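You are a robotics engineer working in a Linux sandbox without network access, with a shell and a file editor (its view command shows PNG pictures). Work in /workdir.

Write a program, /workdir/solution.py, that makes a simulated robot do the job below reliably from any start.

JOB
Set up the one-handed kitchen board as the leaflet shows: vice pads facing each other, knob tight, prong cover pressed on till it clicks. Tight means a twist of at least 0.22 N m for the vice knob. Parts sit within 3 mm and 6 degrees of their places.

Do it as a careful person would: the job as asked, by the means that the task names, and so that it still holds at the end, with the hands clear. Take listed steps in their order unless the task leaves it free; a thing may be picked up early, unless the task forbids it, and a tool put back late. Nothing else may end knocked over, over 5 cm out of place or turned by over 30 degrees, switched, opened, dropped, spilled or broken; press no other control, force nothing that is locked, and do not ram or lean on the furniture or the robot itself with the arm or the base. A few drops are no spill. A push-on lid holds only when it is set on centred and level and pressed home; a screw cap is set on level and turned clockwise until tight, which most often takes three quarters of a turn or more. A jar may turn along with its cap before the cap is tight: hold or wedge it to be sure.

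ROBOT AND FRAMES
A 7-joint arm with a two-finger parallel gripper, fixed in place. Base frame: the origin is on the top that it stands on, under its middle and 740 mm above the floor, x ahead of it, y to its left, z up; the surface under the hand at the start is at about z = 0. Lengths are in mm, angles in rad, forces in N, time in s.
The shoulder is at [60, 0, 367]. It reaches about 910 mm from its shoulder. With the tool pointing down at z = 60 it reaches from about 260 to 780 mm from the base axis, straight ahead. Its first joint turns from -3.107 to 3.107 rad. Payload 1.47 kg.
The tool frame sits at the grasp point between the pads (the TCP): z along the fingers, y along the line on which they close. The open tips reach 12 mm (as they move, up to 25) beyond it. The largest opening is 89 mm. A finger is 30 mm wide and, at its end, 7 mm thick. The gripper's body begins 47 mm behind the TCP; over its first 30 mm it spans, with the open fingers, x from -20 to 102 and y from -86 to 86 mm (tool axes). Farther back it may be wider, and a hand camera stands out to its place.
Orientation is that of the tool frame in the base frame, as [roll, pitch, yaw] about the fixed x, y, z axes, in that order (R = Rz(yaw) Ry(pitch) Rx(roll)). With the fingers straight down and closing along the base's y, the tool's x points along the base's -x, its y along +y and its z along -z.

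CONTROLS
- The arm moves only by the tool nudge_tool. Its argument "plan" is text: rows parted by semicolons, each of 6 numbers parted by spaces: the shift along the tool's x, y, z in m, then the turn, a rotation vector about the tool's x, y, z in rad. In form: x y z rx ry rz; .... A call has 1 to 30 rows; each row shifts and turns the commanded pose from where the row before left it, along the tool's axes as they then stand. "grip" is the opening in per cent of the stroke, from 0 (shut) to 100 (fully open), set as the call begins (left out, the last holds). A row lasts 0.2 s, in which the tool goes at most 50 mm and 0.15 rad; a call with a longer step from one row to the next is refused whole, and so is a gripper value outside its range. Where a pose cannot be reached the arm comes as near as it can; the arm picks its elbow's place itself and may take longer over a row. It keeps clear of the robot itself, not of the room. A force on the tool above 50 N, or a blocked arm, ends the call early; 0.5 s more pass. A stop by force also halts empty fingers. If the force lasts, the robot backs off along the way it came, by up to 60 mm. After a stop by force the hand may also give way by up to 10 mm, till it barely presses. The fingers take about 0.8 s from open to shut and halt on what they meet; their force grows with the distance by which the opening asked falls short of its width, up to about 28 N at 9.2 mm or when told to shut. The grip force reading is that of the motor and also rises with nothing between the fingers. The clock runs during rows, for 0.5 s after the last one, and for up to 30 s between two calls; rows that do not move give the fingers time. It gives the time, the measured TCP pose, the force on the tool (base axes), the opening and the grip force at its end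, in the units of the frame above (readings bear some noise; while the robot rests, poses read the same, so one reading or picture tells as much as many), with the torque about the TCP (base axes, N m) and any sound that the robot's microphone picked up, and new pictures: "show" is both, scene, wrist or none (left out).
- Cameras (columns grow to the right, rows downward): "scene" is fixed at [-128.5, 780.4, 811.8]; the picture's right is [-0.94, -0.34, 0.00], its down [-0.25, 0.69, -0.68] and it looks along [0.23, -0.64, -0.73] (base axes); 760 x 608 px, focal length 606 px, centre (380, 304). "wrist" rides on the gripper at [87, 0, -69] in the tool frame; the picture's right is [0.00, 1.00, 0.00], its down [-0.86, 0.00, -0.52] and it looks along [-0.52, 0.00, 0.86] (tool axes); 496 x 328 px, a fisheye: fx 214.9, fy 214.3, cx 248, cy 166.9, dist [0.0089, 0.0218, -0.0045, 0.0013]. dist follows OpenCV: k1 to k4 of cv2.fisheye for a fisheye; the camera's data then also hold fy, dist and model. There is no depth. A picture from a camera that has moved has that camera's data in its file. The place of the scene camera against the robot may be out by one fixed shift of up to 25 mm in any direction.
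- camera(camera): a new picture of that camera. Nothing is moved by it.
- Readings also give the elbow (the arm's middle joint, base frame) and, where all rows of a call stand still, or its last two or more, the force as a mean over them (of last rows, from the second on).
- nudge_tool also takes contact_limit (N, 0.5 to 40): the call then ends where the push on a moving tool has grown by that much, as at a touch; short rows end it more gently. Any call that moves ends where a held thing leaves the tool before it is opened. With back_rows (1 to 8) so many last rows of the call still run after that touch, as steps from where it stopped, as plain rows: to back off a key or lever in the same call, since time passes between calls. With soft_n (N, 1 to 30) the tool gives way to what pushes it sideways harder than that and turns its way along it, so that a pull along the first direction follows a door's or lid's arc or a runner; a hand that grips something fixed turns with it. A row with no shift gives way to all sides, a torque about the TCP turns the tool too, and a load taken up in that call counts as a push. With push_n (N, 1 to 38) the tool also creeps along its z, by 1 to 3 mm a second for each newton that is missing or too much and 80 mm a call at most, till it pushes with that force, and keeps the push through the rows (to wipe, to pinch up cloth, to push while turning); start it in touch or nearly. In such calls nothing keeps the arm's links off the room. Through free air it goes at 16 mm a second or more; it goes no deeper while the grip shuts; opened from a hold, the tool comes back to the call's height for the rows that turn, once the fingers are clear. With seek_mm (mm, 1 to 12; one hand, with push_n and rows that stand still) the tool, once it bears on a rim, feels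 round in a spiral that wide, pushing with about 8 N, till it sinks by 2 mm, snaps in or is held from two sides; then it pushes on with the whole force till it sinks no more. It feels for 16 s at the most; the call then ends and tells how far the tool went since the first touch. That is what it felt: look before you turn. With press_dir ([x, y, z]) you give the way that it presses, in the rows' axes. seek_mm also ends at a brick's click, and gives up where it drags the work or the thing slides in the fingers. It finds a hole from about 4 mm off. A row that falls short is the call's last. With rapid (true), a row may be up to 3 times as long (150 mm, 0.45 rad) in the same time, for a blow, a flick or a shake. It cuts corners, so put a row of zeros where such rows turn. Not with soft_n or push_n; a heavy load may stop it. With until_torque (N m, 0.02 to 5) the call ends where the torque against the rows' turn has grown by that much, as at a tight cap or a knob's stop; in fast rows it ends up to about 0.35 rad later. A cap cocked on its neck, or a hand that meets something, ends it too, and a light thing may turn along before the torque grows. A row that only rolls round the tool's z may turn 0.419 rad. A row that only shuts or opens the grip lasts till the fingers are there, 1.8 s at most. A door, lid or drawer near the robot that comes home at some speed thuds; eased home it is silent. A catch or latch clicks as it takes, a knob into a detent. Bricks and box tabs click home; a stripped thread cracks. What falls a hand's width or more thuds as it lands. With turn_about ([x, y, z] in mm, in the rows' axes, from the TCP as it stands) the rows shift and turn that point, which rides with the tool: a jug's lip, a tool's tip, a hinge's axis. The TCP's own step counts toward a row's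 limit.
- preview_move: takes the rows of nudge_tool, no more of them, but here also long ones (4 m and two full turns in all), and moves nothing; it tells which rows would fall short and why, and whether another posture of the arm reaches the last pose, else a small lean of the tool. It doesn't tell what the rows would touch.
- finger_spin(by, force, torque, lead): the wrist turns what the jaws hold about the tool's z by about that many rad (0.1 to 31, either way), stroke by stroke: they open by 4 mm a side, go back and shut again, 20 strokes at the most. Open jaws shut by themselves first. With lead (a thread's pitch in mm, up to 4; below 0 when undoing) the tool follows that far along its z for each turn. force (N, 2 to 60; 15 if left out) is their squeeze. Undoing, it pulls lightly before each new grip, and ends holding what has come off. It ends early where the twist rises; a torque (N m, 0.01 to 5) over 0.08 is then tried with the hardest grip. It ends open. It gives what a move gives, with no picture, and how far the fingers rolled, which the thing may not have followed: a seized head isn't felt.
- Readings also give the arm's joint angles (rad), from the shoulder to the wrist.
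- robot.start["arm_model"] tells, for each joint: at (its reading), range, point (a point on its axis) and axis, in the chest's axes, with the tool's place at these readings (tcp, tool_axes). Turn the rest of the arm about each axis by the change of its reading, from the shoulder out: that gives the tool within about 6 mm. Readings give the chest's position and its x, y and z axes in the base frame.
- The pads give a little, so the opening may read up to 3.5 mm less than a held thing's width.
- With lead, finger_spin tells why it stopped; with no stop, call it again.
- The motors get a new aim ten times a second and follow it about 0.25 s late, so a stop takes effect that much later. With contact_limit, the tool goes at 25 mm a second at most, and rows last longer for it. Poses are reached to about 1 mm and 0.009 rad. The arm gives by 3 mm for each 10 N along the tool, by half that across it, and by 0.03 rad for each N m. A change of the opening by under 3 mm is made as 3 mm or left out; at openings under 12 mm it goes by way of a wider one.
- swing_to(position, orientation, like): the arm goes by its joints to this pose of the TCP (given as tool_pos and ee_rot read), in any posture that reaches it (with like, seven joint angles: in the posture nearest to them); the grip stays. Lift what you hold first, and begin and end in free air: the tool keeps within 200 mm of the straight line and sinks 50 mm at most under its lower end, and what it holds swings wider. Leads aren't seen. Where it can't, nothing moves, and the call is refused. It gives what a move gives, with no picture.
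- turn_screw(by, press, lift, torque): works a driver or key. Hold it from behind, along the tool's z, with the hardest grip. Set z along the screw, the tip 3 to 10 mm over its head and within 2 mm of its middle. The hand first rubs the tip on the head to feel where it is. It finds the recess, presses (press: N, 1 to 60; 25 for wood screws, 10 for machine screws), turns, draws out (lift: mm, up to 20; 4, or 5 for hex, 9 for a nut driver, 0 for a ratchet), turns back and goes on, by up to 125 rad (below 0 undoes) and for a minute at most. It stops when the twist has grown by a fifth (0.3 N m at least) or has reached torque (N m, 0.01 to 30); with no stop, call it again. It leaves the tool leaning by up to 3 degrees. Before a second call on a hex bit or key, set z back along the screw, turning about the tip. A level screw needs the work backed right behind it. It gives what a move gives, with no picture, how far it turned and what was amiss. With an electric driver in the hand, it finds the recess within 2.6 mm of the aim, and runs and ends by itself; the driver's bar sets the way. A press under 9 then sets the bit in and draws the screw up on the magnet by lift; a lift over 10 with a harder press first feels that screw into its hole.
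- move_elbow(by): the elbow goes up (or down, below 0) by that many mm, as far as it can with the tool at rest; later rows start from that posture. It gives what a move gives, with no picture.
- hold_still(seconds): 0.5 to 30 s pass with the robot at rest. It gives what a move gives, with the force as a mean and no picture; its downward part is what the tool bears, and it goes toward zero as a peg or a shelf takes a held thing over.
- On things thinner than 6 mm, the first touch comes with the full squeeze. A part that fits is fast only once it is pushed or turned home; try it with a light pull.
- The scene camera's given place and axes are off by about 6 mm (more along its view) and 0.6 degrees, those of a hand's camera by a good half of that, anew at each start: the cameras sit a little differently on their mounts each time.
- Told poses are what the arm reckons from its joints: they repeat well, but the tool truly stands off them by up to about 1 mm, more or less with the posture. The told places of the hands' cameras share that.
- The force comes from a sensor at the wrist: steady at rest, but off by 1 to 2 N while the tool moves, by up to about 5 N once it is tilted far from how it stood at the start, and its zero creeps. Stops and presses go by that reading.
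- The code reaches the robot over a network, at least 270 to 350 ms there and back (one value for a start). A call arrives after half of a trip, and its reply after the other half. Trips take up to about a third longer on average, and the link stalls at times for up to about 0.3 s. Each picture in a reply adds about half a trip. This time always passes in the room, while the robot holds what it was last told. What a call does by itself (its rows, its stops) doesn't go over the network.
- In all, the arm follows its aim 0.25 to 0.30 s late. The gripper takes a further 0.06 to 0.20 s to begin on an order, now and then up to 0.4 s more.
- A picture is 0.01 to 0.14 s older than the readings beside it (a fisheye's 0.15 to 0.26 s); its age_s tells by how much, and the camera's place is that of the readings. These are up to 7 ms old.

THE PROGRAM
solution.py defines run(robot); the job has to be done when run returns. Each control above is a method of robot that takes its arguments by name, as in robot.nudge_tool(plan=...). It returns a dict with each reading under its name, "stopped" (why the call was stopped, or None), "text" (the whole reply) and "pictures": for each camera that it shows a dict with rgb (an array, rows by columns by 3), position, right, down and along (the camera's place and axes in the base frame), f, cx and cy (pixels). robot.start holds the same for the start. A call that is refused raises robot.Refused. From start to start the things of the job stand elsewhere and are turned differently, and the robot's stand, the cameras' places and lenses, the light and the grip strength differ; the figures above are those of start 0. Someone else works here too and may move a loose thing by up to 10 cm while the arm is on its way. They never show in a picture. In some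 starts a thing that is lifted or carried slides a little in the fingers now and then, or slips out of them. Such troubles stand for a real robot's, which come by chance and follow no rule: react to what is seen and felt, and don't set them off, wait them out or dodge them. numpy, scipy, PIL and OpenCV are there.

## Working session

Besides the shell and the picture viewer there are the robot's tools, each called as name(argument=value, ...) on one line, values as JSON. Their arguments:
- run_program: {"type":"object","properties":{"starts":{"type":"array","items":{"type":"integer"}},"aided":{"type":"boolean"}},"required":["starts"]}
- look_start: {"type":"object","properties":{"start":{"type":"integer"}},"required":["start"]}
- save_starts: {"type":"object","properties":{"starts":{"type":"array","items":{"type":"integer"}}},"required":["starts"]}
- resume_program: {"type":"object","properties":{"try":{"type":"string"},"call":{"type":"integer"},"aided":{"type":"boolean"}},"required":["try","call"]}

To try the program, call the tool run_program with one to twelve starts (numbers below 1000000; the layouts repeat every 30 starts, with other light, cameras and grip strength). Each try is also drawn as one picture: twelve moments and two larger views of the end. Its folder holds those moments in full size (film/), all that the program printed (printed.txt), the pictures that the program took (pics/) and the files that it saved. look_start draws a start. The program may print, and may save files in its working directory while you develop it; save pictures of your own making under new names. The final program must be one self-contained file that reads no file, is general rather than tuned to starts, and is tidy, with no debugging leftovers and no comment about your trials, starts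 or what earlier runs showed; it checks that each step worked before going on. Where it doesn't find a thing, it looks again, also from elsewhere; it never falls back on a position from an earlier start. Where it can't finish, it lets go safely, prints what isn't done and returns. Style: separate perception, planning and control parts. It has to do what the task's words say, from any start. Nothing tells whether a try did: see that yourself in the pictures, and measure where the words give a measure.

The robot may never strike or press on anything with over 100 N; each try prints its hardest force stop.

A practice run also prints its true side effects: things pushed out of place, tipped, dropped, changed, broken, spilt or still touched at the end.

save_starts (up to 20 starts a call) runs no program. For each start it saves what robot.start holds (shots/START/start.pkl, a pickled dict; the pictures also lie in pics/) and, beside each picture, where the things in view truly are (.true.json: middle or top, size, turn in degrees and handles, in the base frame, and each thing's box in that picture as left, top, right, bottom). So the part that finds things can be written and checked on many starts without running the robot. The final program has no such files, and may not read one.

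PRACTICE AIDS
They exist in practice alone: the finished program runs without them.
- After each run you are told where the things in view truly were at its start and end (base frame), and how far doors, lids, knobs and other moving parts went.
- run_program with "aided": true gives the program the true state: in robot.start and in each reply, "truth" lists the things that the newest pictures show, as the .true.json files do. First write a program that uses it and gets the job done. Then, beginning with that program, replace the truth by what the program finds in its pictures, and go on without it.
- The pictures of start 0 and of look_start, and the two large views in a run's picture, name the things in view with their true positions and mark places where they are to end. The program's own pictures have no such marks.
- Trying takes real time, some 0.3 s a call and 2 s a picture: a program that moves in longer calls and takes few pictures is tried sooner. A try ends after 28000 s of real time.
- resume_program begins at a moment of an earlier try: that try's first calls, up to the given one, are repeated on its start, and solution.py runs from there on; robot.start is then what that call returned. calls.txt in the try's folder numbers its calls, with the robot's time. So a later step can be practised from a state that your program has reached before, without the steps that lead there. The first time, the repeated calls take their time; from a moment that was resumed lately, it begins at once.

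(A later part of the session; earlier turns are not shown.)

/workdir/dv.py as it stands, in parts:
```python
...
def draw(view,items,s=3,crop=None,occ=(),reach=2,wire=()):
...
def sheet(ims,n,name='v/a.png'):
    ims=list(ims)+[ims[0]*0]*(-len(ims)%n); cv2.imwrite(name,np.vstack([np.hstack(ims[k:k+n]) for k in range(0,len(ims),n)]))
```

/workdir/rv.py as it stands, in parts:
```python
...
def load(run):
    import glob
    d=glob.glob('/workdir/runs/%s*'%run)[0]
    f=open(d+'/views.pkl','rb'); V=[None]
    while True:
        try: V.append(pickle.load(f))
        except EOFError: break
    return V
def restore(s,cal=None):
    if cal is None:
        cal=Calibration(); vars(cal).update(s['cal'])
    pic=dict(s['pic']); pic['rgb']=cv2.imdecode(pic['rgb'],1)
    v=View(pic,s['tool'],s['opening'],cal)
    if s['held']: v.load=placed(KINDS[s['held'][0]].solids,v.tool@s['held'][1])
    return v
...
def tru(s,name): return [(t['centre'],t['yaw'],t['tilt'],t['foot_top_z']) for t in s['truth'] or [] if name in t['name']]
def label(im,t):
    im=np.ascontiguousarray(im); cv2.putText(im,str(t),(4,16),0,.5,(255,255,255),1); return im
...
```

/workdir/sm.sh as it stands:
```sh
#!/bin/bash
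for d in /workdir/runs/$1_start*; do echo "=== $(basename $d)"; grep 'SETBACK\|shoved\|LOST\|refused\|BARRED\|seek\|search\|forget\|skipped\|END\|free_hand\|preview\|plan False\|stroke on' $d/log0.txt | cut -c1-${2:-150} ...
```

run_program(starts=[8,14,15,17,18,19,20,21,22,25,27,29], aided=true)

```text
start 8: the program ran to its end; ended at 1460 s after 741 calls; force stops 0; side effects: none; picture: runs/025_start8/film.png
truly, at the start (base frame, mm): long bread guard middle [446.0, 393.0, 17.0], turned -127.0 degrees; short bread guard middle [267.0, 561.0, 17.0], turned -46.0 degrees; prong holder middle [99.0, 397.0, 23.0], turned 53.0 degrees; fixed vice jaw middle [218.0, 473.0, 10.0], turned -89.0 degrees; sliding vice jaw middle [432.0, -253.0, 17.0], turned -85.0 degrees; jar peg middle [298.0, -324.0, 27.0], turned 140.0 degrees; jar peg middle [375.0, -413.0, 27.0], turned -125.0 degrees; jar peg middle [311.0, -198.0, 27.0], turned -75.0 degrees; prong cover middle [396.0, 509.0, 19.0], turned -15.0 degrees; vice knob middle [342.0, -257.0, 14.0], turned -45.0 degrees; leaflet middle [569.0, 40.0, 133.0], turned -90.0 degrees; parts block middle [265.0, 340.0, 10.0], turned -90.0 degrees; one-handed kitchen board middle [290.0, 40.0, 26.0], turned -90.0 degrees
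truly, at the end (base frame, mm): long bread guard middle [204.0, 128.0, 32.0], turned -92.0 degrees; short bread guard middle [256.0, 196.0, 32.0], turned 178.0 degrees; fixed vice jaw middle [350.0, -111.0, 39.0], turned 178.0 degrees; sliding vice jaw middle [353.0, -6.0, 45.0], turned -92.0 degrees; jar peg middle [244.0, -75.0, 41.0], turned -177.0 degrees; jar peg middle [207.0, -4.0, 41.0], turned -67.0 degrees; jar peg middle [287.0, -7.0, 41.0], turned -47.0 degrees; prong cover middle [353.0, 132.0, 48.0], turned 118.0 degrees; vice knob middle [355.0, 18.0, 53.0], turned -52.0 degrees; one-handed kitchen board middle [295.0, 40.0, 26.0], turned -92.0 degrees; parts block middle [215.0, -245.0, 10.0], turned -90.0 degrees; leaflet middle [569.0, 40.0, 133.0], turned -90.0 degrees
The board is set up.

start 14: the program ran to its end; ended at 2148 s after 1080 calls; force stops 0; side effects: none; picture: runs/025_start14/film.png
truly, at the start (base frame, mm): long bread guard middle [392.0, 412.0, 20.0], turned 154.0 degrees; short bread guard middle [159.0, 527.0, 17.0], turned 119.0 degrees; prong holder middle [406.0, 493.0, 23.0], turned -37.0 degrees; fixed vice jaw middle [35.0, 303.0, 10.0], turned -117.0 degrees; sliding vice jaw middle [317.0, -166.0, 17.0], turned -130.0 degrees; jar peg middle [50.0, -244.0, 27.0], turned -76.0 degrees; jar peg middle [431.0, -136.0, 27.0], turned 104.0 degrees; jar peg middle [290.0, -303.0, 27.0], turned 113.0 degrees; prong cover middle [342.0, 604.0, 19.0], turned 107.0 degrees; vice knob middle [478.0, -261.0, 14.0], turned -43.0 degrees; parts block middle [265.0, 390.0, 10.0], turned -90.0 degrees; one-handed kitchen board middle [290.0, 90.0, 26.0], turned -90.0 degrees
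truly, at the end (base frame, mm): long bread guard middle [196.0, 175.0, 32.0], turned 90.0 degrees; short bread guard middle [245.0, 245.0, 32.0], turned 180.0 degrees; fixed vice jaw middle [349.0, -59.0, 39.0], turned 180.0 degrees; sliding vice jaw middle [350.0, 46.0, 45.0], turned -90.0 degrees; jar peg middle [203.0, 43.0, 41.0], turned 41.0 degrees; jar peg middle [282.0, 43.0, 41.0], turned 137.0 degrees; jar peg middle [243.0, -26.0, 41.0], turned 141.0 degrees; prong cover middle [345.0, 184.0, 48.0], turned 122.0 degrees; vice knob middle [350.0, 70.0, 53.0], turned -74.0 degrees; one-handed kitchen board middle [290.0, 90.0, 26.0], turned -90.0 degrees; parts block middle [215.0, -195.0, 10.0], turned -90.0 degrees; leaflet middle [541.0, 121.0, 133.0], turned -85.0 degrees
The board is set up.

start 15: the program ran to its end; ended at 1305 s after 636 calls; force stops 0; side effects: none; picture: runs/025_start15/film.png
truly, at the start (base frame, mm): long bread guard middle [152.0, 607.0, 17.0], turned 15.0 degrees; short bread guard middle [128.0, 429.0, 17.0], turned -64.0 degrees; prong holder middle [519.0, 579.0, 23.0], turned -38.0 degrees; fixed vice jaw middle [161.0, 711.0, 10.0], turned 163.0 degrees; sliding vice jaw middle [391.0, -61.0, 17.0], turned -99.0 degrees; jar peg middle [477.0, -162.0, 27.0], turned -12.0 degrees; jar peg middle [331.0, -166.0, 27.0], turned -120.0 degrees; prong cover middle [291.0, 637.0, 19.0], turned -149.0 degrees; vice knob middle [311.0, -42.0, 14.0], turned -88.0 degrees; parts block middle [265.0, 490.0, 10.0], turned -90.0 degrees; one-handed kitchen board middle [290.0, 190.0, 26.0], turned -90.0 degrees; leaflet middle [564.0, 215.0, 133.0], turned -93.0 degrees
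truly, at the end (base frame, mm): long bread guard middle [195.0, 275.0, 32.0], turned 90.0 degrees; short bread guard middle [244.0, 344.0, 32.0], turned 180.0 degrees; fixed vice jaw middle [347.0, 40.0, 39.0], turned 180.0 degrees; sliding vice jaw middle [348.0, 144.0, 45.0], turned -91.0 degrees; jar peg middle [280.0, 142.0, 41.0], turned 33.0 degrees; jar peg middle [241.0, 74.0, 41.0], turned -75.0 degrees; jar peg middle [201.0, 143.0, 41.0], turned -178.0 degrees; prong cover middle [344.0, 283.0, 48.0], turned 15.0 degrees; vice knob middle [348.0, 168.0, 53.0], turned 149.0 degrees; one-handed kitchen board middle [288.0, 189.0, 26.0], turned -90.0 degrees; parts block middle [215.0, -95.0, 10.0], turned -90.0 degrees; leaflet middle [564.0, 215.0, 133.0], turned -93.0 degrees; parts block middle [265.0, 490.0, 10.0], turned -90.0 degrees
The board is set up.

start 17: the program ran to its end; ended at 1343 s after 654 calls; force stops 0; side effects: none; picture: runs/025_start17/film.png
truly, at the start (base frame, mm): long bread guard middle [476.0, 382.0, 17.0], turned 62.0 degrees; short bread guard middle [806.0, 155.0, 17.0], turned 160.0 degrees; prong holder middle [788.0, 339.0, 23.0], turned 5.0 degrees; fixed vice jaw middle [623.0, 392.0, 10.0], turned -30.0 degrees; sliding vice jaw middle [65.0, -265.0, 17.0], turned 162.0 degrees; jar peg middle [200.0, 60.0, 27.0], turned -172.0 degrees; jar peg middle [176.0, -250.0, 27.0], turned 84.0 degrees; jar peg middle [369.0, -254.0, 27.0], turned -70.0 degrees; prong cover middle [657.0, 183.0, 19.0], turned 48.0 degrees; vice knob middle [350.0, -186.0, 14.0], turned 82.0 degrees; parts block middle [581.0, 282.0, 10.0], turned -136.0 degrees; one-handed kitchen board middle [410.0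, 71.0, 26.0], turned -135.0 degrees
truly, at the end (base frame, mm): long bread guard middle [404.0, 197.0, 32.0], turned 45.0 degrees; short bread guard middle [488.0, 212.0, 32.0], turned -45.0 degrees; fixed vice jaw middle [347.0, -77.0, 39.0], turned 135.0 degrees; sliding vice jaw middle [422.0, -2.0, 45.0], turned -135.0 degrees; jar peg middle [294.0, 22.0, 41.0], turned -157.0 degrees; jar peg middle [315.0, 99.0, 41.0], turned 147.0 degrees; jar peg middle [371.0, 42.0, 41.0], turned 164.0 degrees; prong cover middle [516.0, 98.0, 48.0], turned -134.0 degrees; vice knob middle [438.0, 14.0, 53.0], turned -23.0 degrees; one-handed kitchen board middle [409.0, 71.0, 26.0], turned -135.0 degrees; parts block middle [156.0, -78.0, 10.0], turned -135.0 degrees; leaflet middle [615.0, -91.0, 133.0], turned -137.0 degrees; parts block middle [581.0, 282.0, 10.0], turned -136.0 degrees
The board is set up.

start 18: the program ran to its end; ended at 1177 s after 580 calls; force stops 0; side effects: none; picture: runs/025_start18/film.png
truly, at the start (base frame, mm): long bread guard middle [286.0, 179.0, 17.0], turned 31.0 degrees; short bread guard middle [544.0, 314.0, 17.0], turned -64.0 degrees; prong holder middle [387.0, 303.0, 23.0], turned -59.0 degrees; fixed vice jaw middle [613.0, 148.0, 10.0], turned -164.0 degrees; sliding vice jaw middle [78.0, -399.0, 17.0], turned 75.0 degrees; jar peg middle [348.0, -269.0, 27.0], turned -161.0 degrees; jar peg middle [241.0, -375.0, 27.0], turned 139.0 degrees; prong cover middle [588.0, -59.0, 19.0], turned 32.0 degrees; vice knob middle [137.0, -307.0, 14.0], turned 96.0 degrees; leaflet middle [468.0, -342.0, 133.0], turned -136.0 degrees; one-handed kitchen board middle [269.0, -141.0, 26.0],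 turned -135.0 degrees
truly, at the end (base frame, mm): long bread guard middle [263.0, -15.0, 32.0], turned 45.0 degrees; short bread guard middle [347.0, 0.0, 32.0], turned -45.0 degrees; fixed vice jaw middle [206.0, -289.0, 39.0], turned 135.0 degrees; sliding vice jaw middle [281.0, -215.0, 45.0], turned -135.0 degrees; jar peg middle [154.0, -190.0, 41.0], turned 108.0 degrees; jar peg middle [231.0, -169.0, 41.0], turned 154.0 degrees; jar peg middle [174.0, -113.0, 41.0], turned -19.0 degrees; prong cover middle [375.0, -113.0, 48.0], turned -177.0 degrees; vice knob middle [297.0, -198.0, 53.0], turned 82.0 degrees; one-handed kitchen board middle [269.0, -141.0, 26.0], turned -135.0 degrees; parts block middle [14.0, -290.0, 10.0], turned -135.0 degrees; leaflet middle [468.0, -342.0, 133.0], turned -136.0 degrees
The board is set up.

start 19: the program ran to its end; ended at 2781 s after 1424 calls; force stops 0; side effects: none; picture: runs/025_start19/film.png
truly, at the start (base frame, mm): long bread guard middle [126.0, 421.0, 20.0], turned 136.0 degrees; short bread guard middle [449.0, 478.0, 17.0], turned 128.0 degrees; prong holder middle [105.0, 266.0, 23.0], turned 100.0 degrees; fixed vice jaw middle [133.0, 654.0, 10.0], turned 137.0 degrees; sliding vice jaw middle [390.0, -205.0, 17.0], turned 119.0 degrees; jar peg middle [430.0, 25.0, 27.0], turned -99.0 degrees; jar peg middle [286.0, -115.0, 27.0], turned 34.0 degrees; prong cover middle [379.0, 646.0, 19.0], turned -3.0 degrees; vice knob middle [384.0, -101.0, 14.0], turned -109.0 degrees; parts block middle [241.0, 442.0, 10.0], turned -94.0 degrees
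truly, at the end (base frame, mm): long bread guard middle [196.0, 225.0, 32.0], turned 89.0 degrees; short bread guard middle [246.0, 295.0, 32.0], turned 0.0 degrees; fixed vice jaw middle [350.0, -9.0, 39.0], turned 180.0 degrees; sliding vice jaw middle [350.0, 96.0, 45.0], turned -90.0 degrees; jar peg middle [243.0, 24.0, 41.0], turned 81.0 degrees; jar peg middle [203.0, 93.0, 41.0], turned 53.0 degrees; jar peg middle [282.0, 92.0, 41.0], turned 94.0 degrees; prong cover middle [345.0, 234.0, 48.0], turned -154.0 degrees; vice knob middle [350.0, 119.0, 53.0], turned 160.0 degrees; one-handed kitchen board middle [290.0, 140.0, 26.0], turned -90.0 degrees; parts block middle [215.0, -145.0, 10.0], turned -90.0 degrees; leaflet middle [565.0, 69.0, 133.0], turned -91.0 degrees
The board is set up.

start 20: the program ran to its end; ended at 1360 s after 710 calls; force stops 0; side effects: none; picture: runs/025_start20/film.png
truly, at the start (base frame, mm): long bread guard middle [437.0, 173.0, 17.0], turned 89.0 degrees; short bread guard middle [362.0, 397.0, 6.0], turned 62.0 degrees; prong holder middle [469.0, 419.0, 23.0], turned 142.0 degrees; fixed vice jaw middle [300.0, 549.0, 10.0], turned -169.0 degrees; sliding vice jaw middle [439.0, -263.0, 17.0], turned 141.0 degrees; jar peg middle [211.0, -276.0, 11.0], turned -144.0 degrees; jar peg middle [428.0, -25.0, 27.0], turned -8.0 degrees; jar peg middle [412.0, -142.0, 27.0], turned -104.0 degrees; prong cover middle [54.0, 428.0, 19.0], turned 111.0 degrees; vice knob middle [269.0, -159.0, 14.0], turned 112.0 degrees; parts block middle [259.0, 368.0, 10.0], turned -82.0 degrees; one-handed kitchen board middle [290.0, 90.0, 26.0], turned -90.0 degrees
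truly, at the end (base frame, mm): long bread guard middle [196.0, 175.0, 32.0], turned 90.0 degrees; short bread guard middle [245.0, 245.0, 32.0], turned 180.0 degrees; fixed vice jaw middle [350.0, -59.0, 39.0], turned 180.0 degrees; sliding vice jaw middle [350.0, 47.0, 45.0], turned -90.0 degrees; jar peg middle [283.0, 43.0, 41.0], turned 165.0 degrees; jar peg middle [243.0, -26.0, 41.0], turned 157.0 degrees; jar peg middle [203.0, 43.0, 41.0], turned -59.0 degrees; prong cover middle [345.0, 185.0, 48.0], turned -145.0 degrees; vice knob middle [350.0, 70.0, 53.0], turned -68.0 degrees; one-handed kitchen board middle [290.0, 90.0, 26.0], turned -90.0 degrees; leaflet middle [562.0, 91.0, 133.0], turned -90.0 degrees; parts block middle [140.0, -186.0, 10.0], turned -57.0 degrees; parts block middle [259.0, 368.0, 10.0], turned -82.0 degrees
The board is set up.

start 21: the program ran to its end; ended at 1799 s after 897 calls; force stops 0; side effects: none; picture: runs/025_start21/film.png
truly, at the start (base frame, mm): long bread guard middle [214.0, 401.0, 6.0], turned 165.0 degrees; short bread guard middle [91.0, 546.0, 17.0], turned -141.0 degrees; prong holder middle [398.0, 439.0, 23.0], turned -145.0 degrees; fixed vice jaw middle [397.0, 558.0, 10.0], turned 71.0 degrees; sliding vice jaw middle [522.0, -238.0, 17.0], turned 110.0 degrees; jar peg middle [401.0, -45.0, 27.0], turned 164.0 degrees; jar peg middle [226.0, -229.0, 27.0], turned -29.0 degrees; jar peg middle [335.0, -140.0, 27.0], turned 61.0 degrees; prong cover middle [345.0, 681.0, 19.0], turned -95.0 degrees; vice knob middle [299.0, -30.0, 14.0], turned -103.0 degrees; leaflet middle [561.0, 183.0, 133.0], turned -91.0 degrees; one-handed kitchen board middle [290.0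, 190.0, 26.0], turned -90.0 degrees; parts block middle [265.0, 490.0, 10.0], turned -90.0 degrees
truly, at the end (base frame, mm): long bread guard middle [196.0, 275.0, 32.0], turned -90.0 degrees; short bread guard middle [245.0, 345.0, 32.0], turned 0.0 degrees; fixed vice jaw middle [348.0, 40.0, 39.0], turned 180.0 degrees; sliding vice jaw middle [349.0, 146.0, 45.0], turned -90.0 degrees; jar peg middle [282.0, 143.0, 41.0], turned -136.0 degrees; jar peg middle [241.0, 73.0, 41.0], turned 38.0 degrees; jar peg middle [202.0, 143.0, 41.0], turned -177.0 degrees; prong cover middle [345.0, 284.0, 48.0], turned -125.0 degrees; vice knob middle [349.0, 169.0, 53.0], turned 178.0 degrees; one-handed kitchen board middle [289.0, 189.0, 26.0], turned -90.0 degrees; parts block middle [215.0, -95.0, 10.0], turned -90.0 degrees; leaflet middle [561.0, 183.0, 133.0], turned -91.0 degrees; parts block middle [265.0, 490.0, 10.0], turned -90.0 degrees
The board is set up.

start 22: the program ran to its end; ended at 1572 s after 754 calls; force stops 0; side effects: none; picture: runs/025_start22/film.png
truly, at the start (base frame, mm): long bread guard middle [149.0, 361.0, 6.0], turned -100.0 degrees; short bread guard middle [426.0, 385.0, 17.0], turned 14.0 degrees; prong holder middle [292.0, 582.0, 23.0], turned -123.0 degrees; fixed vice jaw middle [401.0, 622.0, 10.0], turned 150.0 degrees; sliding vice jaw middle [401.0, -219.0, 17.0], turned -75.0 degrees; jar peg middle [309.0, -232.0, 27.0], turned -39.0 degrees; jar peg middle [320.0, -142.0, 27.0], turned -30.0 degrees; prong cover middle [513.0, 465.0, 19.0], turned 126.0 degrees; vice knob middle [403.0, -339.0, 14.0], turned 61.0 degrees; parts block middle [256.0, 361.0, 10.0], turned -84.0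 degrees; one-handed kitchen board middle [290.0, 90.0, 26.0], turned -90.0 degrees; leaflet middle [540.0, 131.0, 133.0], turned -97.0 degrees
truly, at the end (base frame, mm): long bread guard middle [196.0, 175.0, 32.0], turned 90.0 degrees; short bread guard middle [246.0, 245.0, 32.0], turned 0.0 degrees; fixed vice jaw middle [348.0, -59.0, 39.0], turned 180.0 degrees; sliding vice jaw middle [349.0, 45.0, 45.0], turned -90.0 degrees; jar peg middle [282.0, 42.0, 41.0], turned 5.0 degrees; jar peg middle [203.0, 43.0, 41.0], turned 111.0 degrees; jar peg middle [241.0, -26.0, 41.0], turned 0.0 degrees; prong cover middle [344.0, 184.0, 48.0], turned -145.0 degrees; vice knob middle [349.0, 69.0, 53.0], turned 163.0 degrees; one-handed kitchen board middle [289.0, 89.0, 26.0], turned -90.0 degrees; leaflet middle [540.0, 131.0, 133.0], turned -97.0 degrees; parts block middle [215.0, -195.0, 10.0], turned -90.0 degrees; parts block middle [256.0, 361.0, 10.0], turned -84.0 degrees
The board is set up.

start 25: the program ran to its end; ended at 4823 s after 2349 calls; force stops 0; side effects: none; picture: runs/025_start25/film.png
truly, at the start (base frame, mm): long bread guard middle [211.0, 93.0, 17.0], turned -94.0 degrees; short bread guard middle [608.0, 35.0, 17.0], turned -168.0 degrees; prong holder middle [545.0, 240.0, 23.0], turned -9.0 degrees; fixed vice jaw middle [306.0, 222.0, 10.0], turned -58.0 degrees; sliding vice jaw middle [124.0, -501.0, 17.0], turned -68.0 degrees; jar peg middle [46.0, -376.0, 27.0], turned -21.0 degrees; jar peg middle [196.0, -383.0, 27.0], turned -145.0 degrees; jar peg middle [-136.0, -268.0, 27.0], turned -89.0 degrees; prong cover middle [653.0, 183.0, 19.0], turned -100.0 degrees; vice knob middle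 [18.0, -596.0, 14.0], turned 42.0 degrees; parts block middle [463.0, 89.0, 10.0], turned -135.0 degrees; one-handed kitchen board middle [269.0, -141.0, 26.0], turned -135.0 degrees
truly, at the end (base frame, mm): long bread guard middle [265.0, -20.0, 32.0], turned -137.0 degrees; short bread guard middle [350.0, -7.0, 32.0], turned 133.0 degrees; prong holder middle [383.0, -117.0, 39.0], turned 111.0 degrees; fixed vice jaw middle [201.0, -292.0, 39.0], turned 133.0 degrees; sliding vice jaw middle [277.0, -220.0, 45.0], turned -137.0 degrees; jar peg middle [151.0, -191.0, 41.0], turned 4.0 degrees; jar peg middle [229.0, -173.0, 41.0], turned -116.0 degrees; jar peg middle [175.0, -115.0, 41.0], turned 14.0 degrees; prong cover middle [125.0, -603.0, 19.0], turned 144.0 degrees; vice knob middle [295.0, -203.0, 53.0], turned -8.0 degrees; one-handed kitchen board middle [268.0, -146.0, 26.0], turned -137.0 degrees; leaflet middle [457.0, -354.0, 133.0], turned -135.0 degrees; parts block middle [14.0, -290.0, 10.0], turned -135.0 degrees; parts block middle [463.0, 89.0, 10.0], turned -135.0 degrees
Not done: prong cover (the part slipped out).

start 27: the program ran to its end; ended at 1275 s after 646 calls; force stops 1, the hardest at 50 N; side effects: none; picture: runs/025_start27/film.png
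truly, at the start (base frame, mm): long bread guard middle [353.0, 388.0, 17.0], turned 73.0 degrees; short bread guard middle [-37.0, 397.0, 17.0], turned -73.0 degrees; prong holder middle [212.0, 621.0, 23.0], turned 155.0 degrees; fixed vice jaw middle [405.0, 524.0, 10.0], turned -86.0 degrees; sliding vice jaw middle [383.0, -243.0, 17.0], turned -76.0 degrees; jar peg middle [331.0, -104.0, 27.0], turned -103.0 degrees; jar peg middle [479.0, -74.0, 27.0], turned 74.0 degrees; jar peg middle [273.0, -73.0, 27.0], turned 175.0 degrees; prong cover middle [315.0, 564.0, 19.0], turned 56.0 degrees; parts block middle [215.0, 440.0, 10.0], turned -90.0 degrees; one-handed kitchen board middle [240.0, 140.0, 26.0], turned -90.0 degrees
truly, at the end (base frame, mm): long bread guard middle [157.0, 229.0, 32.0], turned 88.0 degrees; short bread guard middle [209.0, 297.0, 32.0], turned 177.0 degrees; fixed vice jaw middle [300.0, -10.0, 39.0], turned 178.0 degrees; sliding vice jaw middle [305.0, 95.0, 45.0], turned -93.0 degrees; jar peg middle [238.0, 94.0, 41.0], turned -75.0 degrees; jar peg middle [158.0, 97.0, 41.0], turned 146.0 degrees; jar peg middle [195.0, 27.0, 41.0], turned -157.0 degrees; prong cover middle [305.0, 232.0, 48.0], turned 25.0 degrees; vice knob middle [306.0, 118.0, 53.0], turned 156.0 degrees; one-handed kitchen board middle [247.0, 140.0, 26.0], turned -92.0 degrees; parts block middle [165.0, -145.0, 10.0], turned -90.0 degrees; leaflet middle [507.0, 229.0, 133.0], turned -91.0 degrees
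The board is set up.

start 29: the program ran to its end; ended at 1414 s after 709 calls; force stops 0; side effects: none; picture: runs/025_start29/film.png
truly, at the start (base frame, mm): long bread guard middle [267.0, 242.0, 17.0], turned 15.0 degrees; short bread guard middle [509.0, 258.0, 17.0], turned 112.0 degrees; prong holder middle [449.0, 221.0, 23.0], turned -153.0 degrees; fixed vice jaw middle [558.0, -113.0, 10.0], turned -111.0 degrees; sliding vice jaw middle [90.0, -554.0, 17.0], turned -155.0 degrees; jar peg middle [-177.0, -504.0, 27.0], turned -175.0 degrees; jar peg middle [42.0, -475.0, 27.0], turned 0.0 degrees; jar peg middle [-117.0, -301.0, 27.0], turned 0.0 degrees; prong cover middle [607.0, 119.0, 19.0], turned -169.0 degrees; vice knob middle [-47.0, -550.0, 14.0], turned 34.0 degrees; leaflet middle [394.0, -341.0, 133.0], turned -135.0 degrees; one-handed kitchen board middle [198.0, -212.0, 26.0], turned -135.0 degrees; parts block middle [-56.0, -361.0, 10.0], turned -135.0 degrees
truly, at the end (base frame, mm): long bread guard middle [192.0, -86.0, 32.0], turned 45.0 degrees; short bread guard middle [275.0, -70.0, 32.0], turned -45.0 degrees; fixed vice jaw middle [136.0, -359.0, 39.0], turned 135.0 degrees; sliding vice jaw middle [210.0, -286.0, 45.0], turned -135.0 degrees; jar peg middle [104.0, -184.0, 41.0], turned -141.0 degrees; jar peg middle [159.0, -240.0, 41.0], turned 15.0 degrees; jar peg middle [83.0, -260.0, 41.0], turned 31.0 degrees; prong cover middle [303.0, -183.0, 48.0], turned 162.0 degrees; vice knob middle [226.0, -268.0, 53.0], turned 145.0 degrees; one-handed kitchen board middle [198.0, -212.0, 26.0], turned -135.0 degrees; parts block middle [-56.0, -361.0, 10.0], turned -135.0 degrees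; leaflet middle [394.0, -341.0, 133.0], turned -135.0 degrees
The board is set up.
```

```bash
cd /workdir; sed -i 's/\\|stroke on//' sm.sh; ./sm.sh 025 130 | awk '/^===/ {print; n=0; next} {n++; if (n<=16) print}'
```

```text
=== 025_start14
 132   276  36 SETBACK the board has moved
 166   350  41 LOST long bread guard 0.0 [208.1 219.1 126.4]
 166   350  41 SETBACK the part slipped out
 167   352  41 search [208. 219.   0.] ['long bread guard']
 182   402  46 plan False c7.0 w20 [199 194  59] tilt45 [ 83 535  75] tilt45
 230   509  53 plan False c5.5 w20 [ 102 -392   31] tilt45 [ 96 566  75] tilt45
 239   526  54 SETBACK the fingers did not close on the part
 265   595  60 plan False c5.5 w20 [  24 -348   32] tilt45 [ 96 566  75] tilt45
 312   702  67 plan False c5.5 w20 [ 106 -393   31] tilt45 [ 96 566  75] tilt45
 354   804  74 plan False c5.5 w20 [ 106 -393   31] tilt45 [ 96 566  75] tilt45
 411   931  84 plan False c3.9 w12 [104 553  33] tilt30 [  90 -397   64] tilt60
 425   961  85 LOST long bread guard 0.0 [  91.4 -396.5  148.5]
 425   961  85 SETBACK the part slipped out
 426   964  85 search [  91. -396.    0.] ['long bread guard']
 442  1008  90 plan False c5.5 w20 [  49 -476   32] tilt45 [ 83 535  75] tilt45
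 910  1988 164 plan False c5.4 w20 [ 102 -393   31] tilt45 [ 387 -271   75] tilt45
=== 025_start15
 249   542  57 plan False c1.9 w76 [161 711  25] tilt15 [ 413 -274   25] tilt15
 592  1305 111 END cpu 118 [288.335 188.614  28.258]
=== 025_start17
 196   434  47    seek -1.2474677079955256  the tool's z of: [0.873, -5.934] the tool went since the first touch: [-0.1, -1.0, -9.
 606  1343 113 END cpu 117 [409.081  70.667  29.255]
=== 025_start18
 540  1176 103 END cpu 115 [ 268.664 -141.516   27.977]
=== 025_start19
 155   349  41 SETBACK something is in the way
 156   351  41 LOST prong holder 18.6 [343.6 234.5 123.1]
 156   351  41    free_hand: the part slipped out
 157   353  41 search [344. 234.   0.] ['prong holder']
 161   359  43 search [429. 139.  18.] ['prong holder']
 165   368  45 search [430. 359.  18.] ['prong holder']
 181   400  50 search [346. 240.   0.] ['prong holder']
 196   430  55 search [346. 230.   0.] ['prong holder']
 201   439  57 search [429. 139.  18.] ['prong holder']
 205   447  59 search [430. 359.  18.] ['prong holder']
 223   483  64 search [341. 232.   0.] ['prong holder']
 229   492  66 search [429. 139.  18.] ['prong holder']
 233   501  68 search [430. 359.  18.] ['prong holder']
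 251   535  73 search [343. 234.   0.] ['prong holder']
 257   545  75 search [429. 139.  18.] ['prong holder']
 261   552  77 search [430. 359.  18.] ['prong holder']
=== 025_start20
  60   147  22 plan False c5.2 w20 [368 395  30] tilt45 [ 336 -389   38] tilt45
 158   347  37 SETBACK the part sits badly in the fingers
 164   357  38    free_hand: the part sits badly in the fingers
 166   359  39    free_hand: the part sits badly in the fingers
 308   652  66 plan False c1.6 w76 [298 555  22] tilt0 [ 71 532  22] tilt0
 655  1360 120 END cpu 137 [289.934  90.338  28.008]
=== 025_start21
  98   234  30 plan False c4.6 w20 [224 390  31] tilt15 [ 352 -273   31] tilt15
 102   248  31 SETBACK something is in the way
 113   277  34 plan False c8.9 w20 [234 389  32] tilt30 [ 386 -290   38] tilt60
 151   356  39 forget jar peg [ 334. -140.   31.] q0.07 a-0.83 p2000
 162   398  42 plan False c5.5 w20 [ 337 -186   32] tilt45 [ 84 437  75] tilt45
 180   437  44 SETBACK the part sits badly in the fingers
 205   495  48 plan False c5.4 w20 [ 80 475  31] tilt45 [ 84 437  75] tilt45
 221   526  50 SETBACK the part sits badly in the fingers
 227   536  51    free_hand: the part sits badly in the fingers
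 229   539  52    free_hand: the part sits badly in the fingers
 253   612  58 plan False c5.4 w20 [ 385 -269   32] tilt45 [ 374 -301   75] tilt45
 475  1068  97 LOST sliding vice jaw 0.0 [ 516.9 -226.1  111.3]
 475  1068  97 SETBACK the part slipped out
 476  1070  97 search [ 517. -226.    0.] ['sliding vice jaw']
 648  1454 118 plan False c2.0 w22 [ 335 -106   31] tilt15 [ 434 -250   31] tilt15
 824  1798 152 END cpu 207 [289.295 188.586  28.427]
=== 025_start22
 101   251  30 plan False c5.9 w20 [145 377  31] tilt45 [ 96 541  75] tilt45
 115   281  32 SETBACK the part sits badly in the fingers
 140   356  36 plan False c5.5 w20 [  80 -392   31] tilt45 [ 96 541  75] tilt45
 155   390  38 SETBACK the part sits badly in the fingers
 190   490  45 plan False c5.5 w20 [  90 -419   31] tilt45 [  64 -402   75] tilt45
 356   835  74 plan False c1.8 w34 [404 627  30] tilt0 [ 73 533  30] tilt0
 696  1572 128 END cpu 191 [288.86   89.202  27.761]
=== 025_start25
 224   508  52    seek 16.992881596973447 s: [-0.319, 0.22, -0.019, 2.735, 0.012, 0.171, 0.136] elbow: [169.1, -37.1, 642.0] joint
 241   545  55    seek 19.048454541397874 t the tool's z of: [4.014, -3.84] the tool went since the first touch: [-0.4, -1.0, 0.2]
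 259   591  57    seek 18.873671951083978 : [-0.363, 0.216, 0.019, 2.763, -0.01, 0.113, -0.115] elbow: [167.1, -39.6, 642.1] joint
 263   597  57 SETBACK the part does not go in
 323   734  67    seek 17.262952678523305 [-0.295, 0.218, -0.037, 2.745, 0.052, 0.154, 0.099] elbow: [169.1, -34.7, 642.0] joints 
 344   776  70    seek 18.523591532922772 t the tool's z of: [3.84, -4.014] the tool went since the first touch: [-0.8, -1.6, 0.3]
 366   818  72    seek 15.137645595846962 ut the tool's z of: [3.665, -4.189] the tool went since the first touch: [0.5, 0.8, 0.3]
 368   822  72 SETBACK the part does not go in
 372   831  73    free_hand: the part cannot be laid down as it is held
 372   831  73    free_hand: the part cannot be laid down as it is held
 428   961  81    seek 18.51767222032224 t the tool's z of: [3.84, -4.014] the tool went since the first touch: [-0.3, -0.7, 0.2] 
 446   997  83    seek 18.620539686083788 ut the tool's z of: [3.665, -4.189] the tool went since the first touch: [0.3, 0.7, 0.2]
 464  1043  85    seek 17.902230491069325  [-0.358, 0.22, 0.003, 2.731, -0.035, 0.176, 0.213] elbow: [168.0, -39.9, 641.9] joints 
 466  1047  85 SETBACK the part does not go in
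 530  1185  95    seek 18.96835959551617 out the tool's z of: [4.014, -3.84] the tool went since the first touch: [1.2, 0.2, 0.2] 
 547  1221  97    seek 18.85685950748399 t the tool's z of: [4.014, -3.84] the tool went since the first touch: [-0.3, -0.7, 0.2] 
=== 025_start27
  57   136  20    shoved [16.7 -1.  -1. ] [0.2 0.2 0. ]
 602  1275 110 END cpu 120 [246.601 140.432  28.854]
=== 025_start29
  73   164  23 LOST short bread guard 0.0 [505.5 266.2 122.7]
  73   164  23 SETBACK the part slipped out
  74   167  23 search [506. 266.   0.] ['short bread guard']
 263   562  60 plan False c1.4 w34 [ 552 -109   30] tilt0 [-270 -373   30] tilt0
 277   595  61 LOST fixed vice jaw 0.0 [-131.1 -492.4  346.9]
 277   595  61 SETBACK the part slipped out
 278   597  61 search [-131. -492.    0.] ['fixed vice jaw']
 292   631  66 plan False c4.2 w76 [-127 -488   34] tilt30 [379 288  25] tilt60
 658  1414 121 END cpu 142 [ 198.166 -211.761   27.771]
=== 025_start8
  60   137  20    shoved [16.5 -1.2 -1.2] [-8.6 -0.8  4.3]
  88   198  25 LOST short bread guard 0.0 [289.7 516.2 136.7]
  88   198  25 SETBACK the part slipped out
  89   200  25 search [290. 516.   0.] ['short bread guard']
 104   237  30 plan False c5.2 w80 [256 537  24] tilt45 [ 216 -442   30] tilt45
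 379   806  81 SETBACK the part sits badly in the fingers
 382   812  82    free_hand: the part sits badly in the fingers
 384   815  83    free_hand: the part sits badly in the fingers
 682  1459 130 END cpu 152 [295.236  39.667  27.585]
```

```bash
cd /workdir && grep -v 'board [01]\|admit\|stroke' runs/025_start25/log0.txt | awk '/step prong holder/ {f=1} f' | cut -c1-180 | head -75
```

```text
 131   298  36 ==== step prong holder
 143   324  39 plan True c2.7 w40 [545 240  40] tilt0 [ 375 -113   56] tilt0
 148   335  40    pre-grasp q0.82 a0.88 [-0.424  0.488  0.012  0.    -0.     0.   ]
 154   347  40    gripped 39.6 27.7 [ 0.01  -0.09  -0.412  0.003  0.004  0.005] [ 0.22 -0.52 -0.87]
 158   357  41    in hand a0.37 
 164   367  42    in hand a0.33 
 168   372  42    lined up [-0.288  0.138 14.901  0.001 -0.004 -0.002]
 169   378  42    cut: stopped in row 22: the force on the tool changed by as much as was ask [ 375.3 -113.    55.9] [ 0.  -0.2 -0.7]
 169   378  42    touch [0.612 0.038 0.201 0.003 0.004 0.006] [0.2 0.4 0. ] False
 176   389  44 inspect prong holder q0.98 a0.45 [ 0.174 -0.507 -0.126 -0.002  0.001  0.   ]
 176   389  44 ==== step prong cover
 188   417  47 plan True c2.1 w48 [653 184  27] tilt0 [ 375 -113   56] tilt0
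 192   424  48    pre-grasp q1.00 a0.77 [ 0.126 -0.183 -0.01   0.    -0.    -0.   ]
 196   435  48    gripped 46.6 27.7 [-0.133 -0.098  0.218 -0.002 -0.004  0.001] [-0.31 -0.37 -0.51]
 200   444  49    in hand a0.68 
 202   447  50    in hand a0.68 
 206   452  50    lined up [ 0.18   0.315 35.559 -0.003 -0.007  0.003]
 208   463  50    cut: stopped in row 16: the force on the tool changed by as much as was ask [ 375.8 -113.3   61.9] [-0.8 -0.1  2.1]
 208   463  50    touch [ 0.88  -0.685  5.159  0.001 -0.003  0.005] [-0.6  0.   2.5] False
 212   471  51    in hand a0.74 
 218   479  52    in hand a0.71 
 222   484  52    lined up [ 0.33  -0.529 36.593  0.004 -0.004 -0.007]
 223   491  52    cut: stopped in row 30: the force on the tool changed by as much as was ask [ 376.1 -113.4   73.9] [-0.2 -1.   1. ]
 223   491  52    touch [ 1.03  -0.529 17.193 -0.003 -0.008  0.002] [-4.   1.  -3.1] False
 224   508  52    seek 16.992881596973447 s: [-0.319, 0.22, -0.019, 2.735, 0.012, 0.171, 0.136] elbow: [169.1, -37.1, 642.0] joints allow a turn about the tool's z of: [3.84, -4.01
 229   516  53    in hand a0.73 [-0.23   0.046 -2.373  0.    -0.022  0.   ]
 231   520  54    in hand a0.83 
 235   525  55    in hand a0.82 
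 239   530  55    lined up [-0.877  0.089 35.948  0.    -0.001 -0.002]
 240   537  55    cut: stopped in row 30: the force on the tool changed by as much as was ask [ 374.7 -112.    73.5] [1.4 0.2 1.7]
 240   537  55    touch [ 0.923 -0.311 19.148  0.001 -0.004 -0.002] [1.2 0.3 2.2] False
 241   545  55    cut: stopped in row 4: it sank and bears again, or is held from two sides;  [ 374.1 -113.1   73.4] [0.6  0.75 7.42]
 241   545  55    seek 19.048454541397874 t the tool's z of: [4.014, -3.84] the tool went since the first touch: [-0.4, -1.0, 0.2] chest position: [-0.0, 0.1, 367.1] chest axes: [[
 246   552  56    in hand a0.82 
 252   561  57    in hand a0.83 
 256   566  57    lined up [-0.499  0.382 35.874 -0.     0.     0.   ]
 257   572  57    cut: stopped in row 29: the force on the tool changed by as much as was ask [ 374.8 -112.1   73.6] [-1.2  0.5  2.5]
 257   572  57    touch [ 1.001 -0.218 19.174  0.002 -0.     0.   ] [-1.2  0.7  3. ] False
 259   591  57    seek 18.873671951083978 : [-0.363, 0.216, 0.019, 2.763, -0.01, 0.113, -0.115] elbow: [167.1, -39.6, 642.1] joints allow a turn about the tool's z of: [4.014, -3.8
 263   597  57 SETBACK the part does not go in
 267   605  58    in hand a0.87 [-0.555  0.088  2.8   -0.    -0.02  -0.   ]
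 269   608  59    in hand a0.89 
 275   622  59    cut: stopped in row 7: the force on the tool changed by as much as was aske [666.  -48.7  31.1] [-0.3  0.2  0.1]
 275   622  59    touch [ 0.359  0.352  3.403 -0.002  0.001 -0.002] [-0.3  0.6  0.9] False
 286   646  62 plan True c2.1 w48 [665 -49  27] tilt0 [ 374 -112   56] tilt0
 288   650  63    pre-grasp q1.00 a0.90 [ 0.139  0.007 -0.033 -0.    -0.    -0.   ]
 294   663  63    gripped 47.4 27.7 [ 0.35  -0.895  0.639  0.002  0.005 -0.002] [-0.49 -0.09 -0.52]
 298   673  64    in hand a0.65 
 302   679  65    in hand a0.66 
 306   684  65    lined up [ 0.475 -0.395 36.3    0.001  0.002  0.002]
 307   690  65    cut: stopped in row 28: the force on the tool changed by as much as was ask [ 374.5 -111.9   75.9] [-0.8 -0.2 -0.5]
 307   690  65    touch [ 0.275  0.105 19.4   -0.001  0.003  0.002] [-0.3 -0.1  0.6] False
 311   697  66    in hand a0.71 
 317   705  67    in hand a0.71 
 321   710  67    lined up [-0.7   -0.612 35.863  0.     0.001  0.002]
 322   716  67    cut: stopped in row 30: the force on the tool changed by as much as was ask [ 374.5 -112.3   74.3] [-0.2  0.   0. ]
 322   716  67    touch [ 0.2   -0.212 17.863  0.     0.001  0.002] [-0.4  0.2  0.7] False
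 323   734  67    seek 17.262952678523305 [-0.295, 0.218, -0.037, 2.745, 0.052, 0.154, 0.099] elbow: [169.1, -34.7, 642.0] joints allow a turn about the tool's z of: [3.84, -4.014]
 330   744  68    in hand a0.71 [-0.281 -0.029 -1.472 -0.    -0.014 -0.   ]
 332   748  69    in hand a0.73 
 338   756  70    in hand a0.69 
 342   761  70    lined up [-0.087  0.09  35.924  0.002 -0.005  0.006]
 343   768  70    cut: stopped in row 30: the force on the tool changed by as much as was ask [ 375.5 -113.2   72.9] [-0.7 -0.5  1.2]
 343   768  70    touch [ 0.913 -0.11  18.124  0.003 -0.004 -0.002] [-0.6 -0.3  2. ] False
 344   776  70    cut: stopped in row 4: it sank and bears again, or is held from two sides;  [ 375.  -115.    73.3] [-0.92  1.25  6.9 ]
 344   776  70    seek 18.523591532922772 t the tool's z of: [3.84, -4.014] the tool went since the first touch: [-0.8, -1.6, 0.3] chest position: [-0.0, 0.1, 367.1] chest axes: [[
 349   783  71    in hand a0.68 
 358   795  72    in hand a0.70 
 362   800  72    lined up [-0.236 -0.26  36.538 -0.001 -0.002  0.003]
 364   810  72    cut: stopped in row 14: the force on the tool changed by as much as was ask [ 376.1 -115.    70.1] [-1.2  0.5  3.8]
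 364   810  72    touch [ 1.464 -0.46  15.038  0.002 -0.016  0.003] [-1.   0.6  4.7] False
 366   818  72    cut: stopped in row 4: it sank and bears again, or is held from two sides;  [ 376.5 -114.1   70.2] [ 0.03 -0.38  7.16]
 366   818  72    seek 15.137645595846962 ut the tool's z of: [3.665, -4.189] the tool went since the first touch: [0.5, 0.8, 0.3] chest position: [-0.0, 0.1, 367.1] chest axes: [[
 368   822  72 SETBACK the part does not go in
 372   831  73    in hand a0.86 [-0.764  0.11  -3.89  -0.001 -0.028 -0.   ]
```

```bash
cd /workdir && cat >> rv.py <<'E'
def pic(s,k=''): return label(cv2.imdecode(s['pic']['rgb'],1)[...,::-1],k)
def crop(s,P,h=60,z=3,k='',items=()):
    v=restore(s); return label(draw(v,items,z,(P,h*z)),k)
E
cat > q.py <<'E'
from rv import *
V=load('025_start25')
ks=(43,44,49,50,51,52,53,54,56,64,66,68)
sheet([crop(V[k],[375,-113,55],60,3,k) for k in ks],4)
for k in range(42,70): print(k,tru(V[k],'holder'),tru(V[k],'cover'),tru(V[k],'board'), V[k]['tool'][:3,3].round(1))
E
OMP_NUM_THREADS=1 python q.py
```

```text
42 [([374.0, -113.0, 56.0], -24.0, 0, [33.0, 78.0])] [([653.0, 183.0, 19.0], -100.0, 0, [0.0, 37.0])] [([269.0, -141.0, 26.0], -135.0, 0, [0.0, 51.0])] [ 374.4 -113.1   73. ]
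43 [([374.0, -113.0, 39.0], -24.0, 0, [16.0, 61.0])] [([653.0, 183.0, 19.0], -100.0, 0, [0.0, 37.0])] [([269.0, -141.0, 26.0], -135.0, 0, [0.0, 51.0])] [ 374.7 -112.8  106.7]
44 [([374.0, -113.0, 39.0], -24.0, 0, [16.0, 61.0])] [([653.0, 183.0, 19.0], -100.0, 0, [0.0, 37.0])] [([269.0, -141.0, 26.0], -135.0, 0, [0.0, 51.0])] [390.6 -79.4 120.6]
45 [([374.0, -113.0, 39.0], -24.0, 0, [16.0, 61.0])] [([653.0, 183.0, 19.0], -100.0, 0, [0.0, 37.0])] [] [655.5 186.6 116.8]
46 [([374.0, -113.0, 39.0], -24.0, 0, [16.0, 61.0])] [([653.0, 183.0, 19.0], -100.0, 0, [0.0, 37.0])] [] [666.8 149.7 109.3]
47 [([374.0, -113.0, 39.0], -24.0, 0, [16.0, 61.0])] [([653.0, 183.0, 19.0], -100.0, 0, [0.0, 37.0])] [] [618.9 170.1 109. ]
48 [([374.0, -113.0, 39.0], -24.0, 0, [16.0, 61.0])] [([653.0, 183.0, 19.0], -100.0, 0, [0.0, 37.0])] [] [653.2 184.2 105.4]
49 [([374.0, -113.0, 39.0], -24.0, 0, [16.0, 61.0])] [([375.0, -113.0, 102.0], -41.0, 0, [84.0, 121.0])] [([269.0, -141.0, 26.0], -135.0, 0, [0.0, 51.0])] [ 374.7 -113.1  111.2]
50 [([374.0, -113.0, 39.0], -24.0, 0, [16.0, 61.0])] [([375.0, -113.0, 86.0], -41.0, 0, [67.0, 105.0])] [([269.0, -141.0, 26.0], -135.0, 0, [0.0, 51.0])] [ 374.7 -112.9   94.9]
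51 [([374.0, -112.0, 88.0], -24.0, 1, [65.0, 111.0])] [([377.0, -114.0, 104.0], -40.0, 14, [79.0, 128.0])] [([269.0, -141.0, 26.0], -135.0, 0, [0.0, 51.0])] [ 375.3 -112.3  111.7]
52 [([382.0, -111.0, 44.0], 24.0, 56, [12.0, 75.0])] [([378.0, -115.0, 87.0], -41.0, 13, [63.0, 112.0])] [([269.0, -141.0, 26.0], -135.0, 0, [0.0, 51.0])] [ 375.5 -113.7   95.4]
53 [([382.0, -111.0, 40.0], 88.0, 84, [11.0, 69.0])] [([376.0, -114.0, 104.0], -40.0, 5, [84.0, 125.0])] [([268.0, -141.0, 26.0], -135.0, 0, [0.0, 51.0])] [ 375.1 -112.7  111.3]
54 [([382.0, -111.0, 40.0], 88.0, 84, [11.0, 69.0])] [([375.0, -112.0, 102.0], -26.0, 4, [82.0, 122.0])] [([268.0, -141.0, 26.0], -135.0, 0, [0.0, 51.0])] [ 373.5 -111.5  108.7]
55 [([382.0, -111.0, 40.0], 88.0, 84, [11.0, 69.0])] [([375.0, -112.0, 86.0], -26.0, 4, [65.0, 106.0])] [([268.0, -141.0, 26.0], -135.0, 0, [0.0, 51.0])] [ 373.9 -111.7   92.6]
56 [([382.0, -111.0, 39.0], 93.0, 86, [11.0, 68.0])] [([375.0, -112.0, 102.0], -25.0, 4, [81.0, 122.0])] [([268.0, -141.0, 26.0], -135.0, 0, [0.0, 51.0])] [ 374.1 -111.5  108.4]
57 [([382.0, -111.0, 39.0], 93.0, 86, [11.0, 68.0])] [([375.0, -112.0, 86.0], -25.0, 4, [66.0, 106.0])] [([268.0, -141.0, 26.0], -135.0, 0, [0.0, 51.0])] [ 373.4 -111.3   93. ]
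58 [([382.0, -112.0, 41.0], 78.0, 73, [7.0, 74.0])] [([665.0, -50.0, 98.0], -161.0, 6, [77.0, 120.0])] [([268.0, -141.0, 26.0], -135.0, 0, [0.0, 51.0])] [665.6 -48.9 108.8]
59 [([382.0, -112.0, 41.0], 78.0, 73, [7.0, 74.0])] [([665.0, -50.0, 101.0], -146.0, 5, [80.0, 122.0])] [([268.0, -141.0, 26.0], -135.0, 0, [0.0, 51.0])] [666.  -49.3 111.6]
60 [([382.0, -112.0, 41.0], 78.0, 73, [7.0, 74.0])] [([665.0, -50.0, 19.0], -146.0, 0, [0.0, 37.0])] [([268.0, -141.0, 26.0], -135.0, 0, [0.0, 51.0])] [662.8 -51.9 119.5]
61 [([382.0, -112.0, 41.0], 78.0, 73, [7.0, 74.0])] [([665.0, -50.0, 19.0], -146.0, 0, [0.0, 37.0])] [([268.0, -141.0, 26.0], -135.0, 0, [0.0, 51.0])] [669.7 -47.5 119.3]
62 [([382.0, -112.0, 41.0], 78.0, 73, [7.0, 74.0])] [([665.0, -50.0, 19.0], -146.0, 0, [0.0, 37.0])] [([268.0, -141.0, 26.0], -135.0, 0, [0.0, 51.0])] [651.9 -14.6 112.1]
63 [([382.0, -112.0, 41.0], 78.0, 73, [7.0, 74.0])] [([665.0, -50.0, 19.0], -146.0, 0, [0.0, 37.0])] [([268.0, -141.0, 26.0], -135.0, 0, [0.0, 51.0])] [665.2 -48.7 105. ]
64 [([382.0, -112.0, 41.0], 78.0, 73, [7.0, 74.0])] [([375.0, -113.0, 102.0], 65.0, 1, [83.0, 121.0])] [([268.0, -141.0, 26.0], -135.0, 0, [0.0, 51.0])] [ 374.6 -112.1  111.5]
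65 [([382.0, -112.0, 41.0], 78.0, 73, [7.0, 74.0])] [([375.0, -113.0, 85.0], 65.0, 1, [66.0, 104.0])] [([268.0, -141.0, 26.0], -135.0, 0, [0.0, 51.0])] [ 374.6 -112.1   94.5]
66 [([382.0, -111.0, 40.0], 87.0, 83, [9.0, 70.0])] [([374.0, -112.0, 102.0], 65.0, 1, [83.0, 121.0])] [([268.0, -141.0, 26.0], -135.0, 0, [0.0, 51.0])] [ 374.1 -111.7  111. ]
67 [([382.0, -111.0, 40.0], 87.0, 83, [9.0, 70.0])] [([374.0, -112.0, 85.0], 65.0, 1, [66.0, 104.0])] [([268.0, -141.0, 26.0], -135.0, 0, [0.0, 51.0])] [ 374.  -111.6   94. ]
68 [([383.0, -110.0, 39.0], 100.0, 81, [8.0, 70.0])] [([374.0, -112.0, 103.0], 66.0, 2, [84.0, 122.0])] [([268.0, -142.0, 26.0], -135.0, 0, [0.0, 51.0])] [ 373.9 -111.9  110.6]
69 [([383.0, -110.0, 39.0], 100.0, 81, [8.0, 70.0])] [([375.0, -113.0, 102.0], 65.0, 1, [83.0, 121.0])] [([268.0, -142.0, 26.0], -135.0, 0, [0.0, 51.0])] [ 374.5 -112.9  109.3]
```

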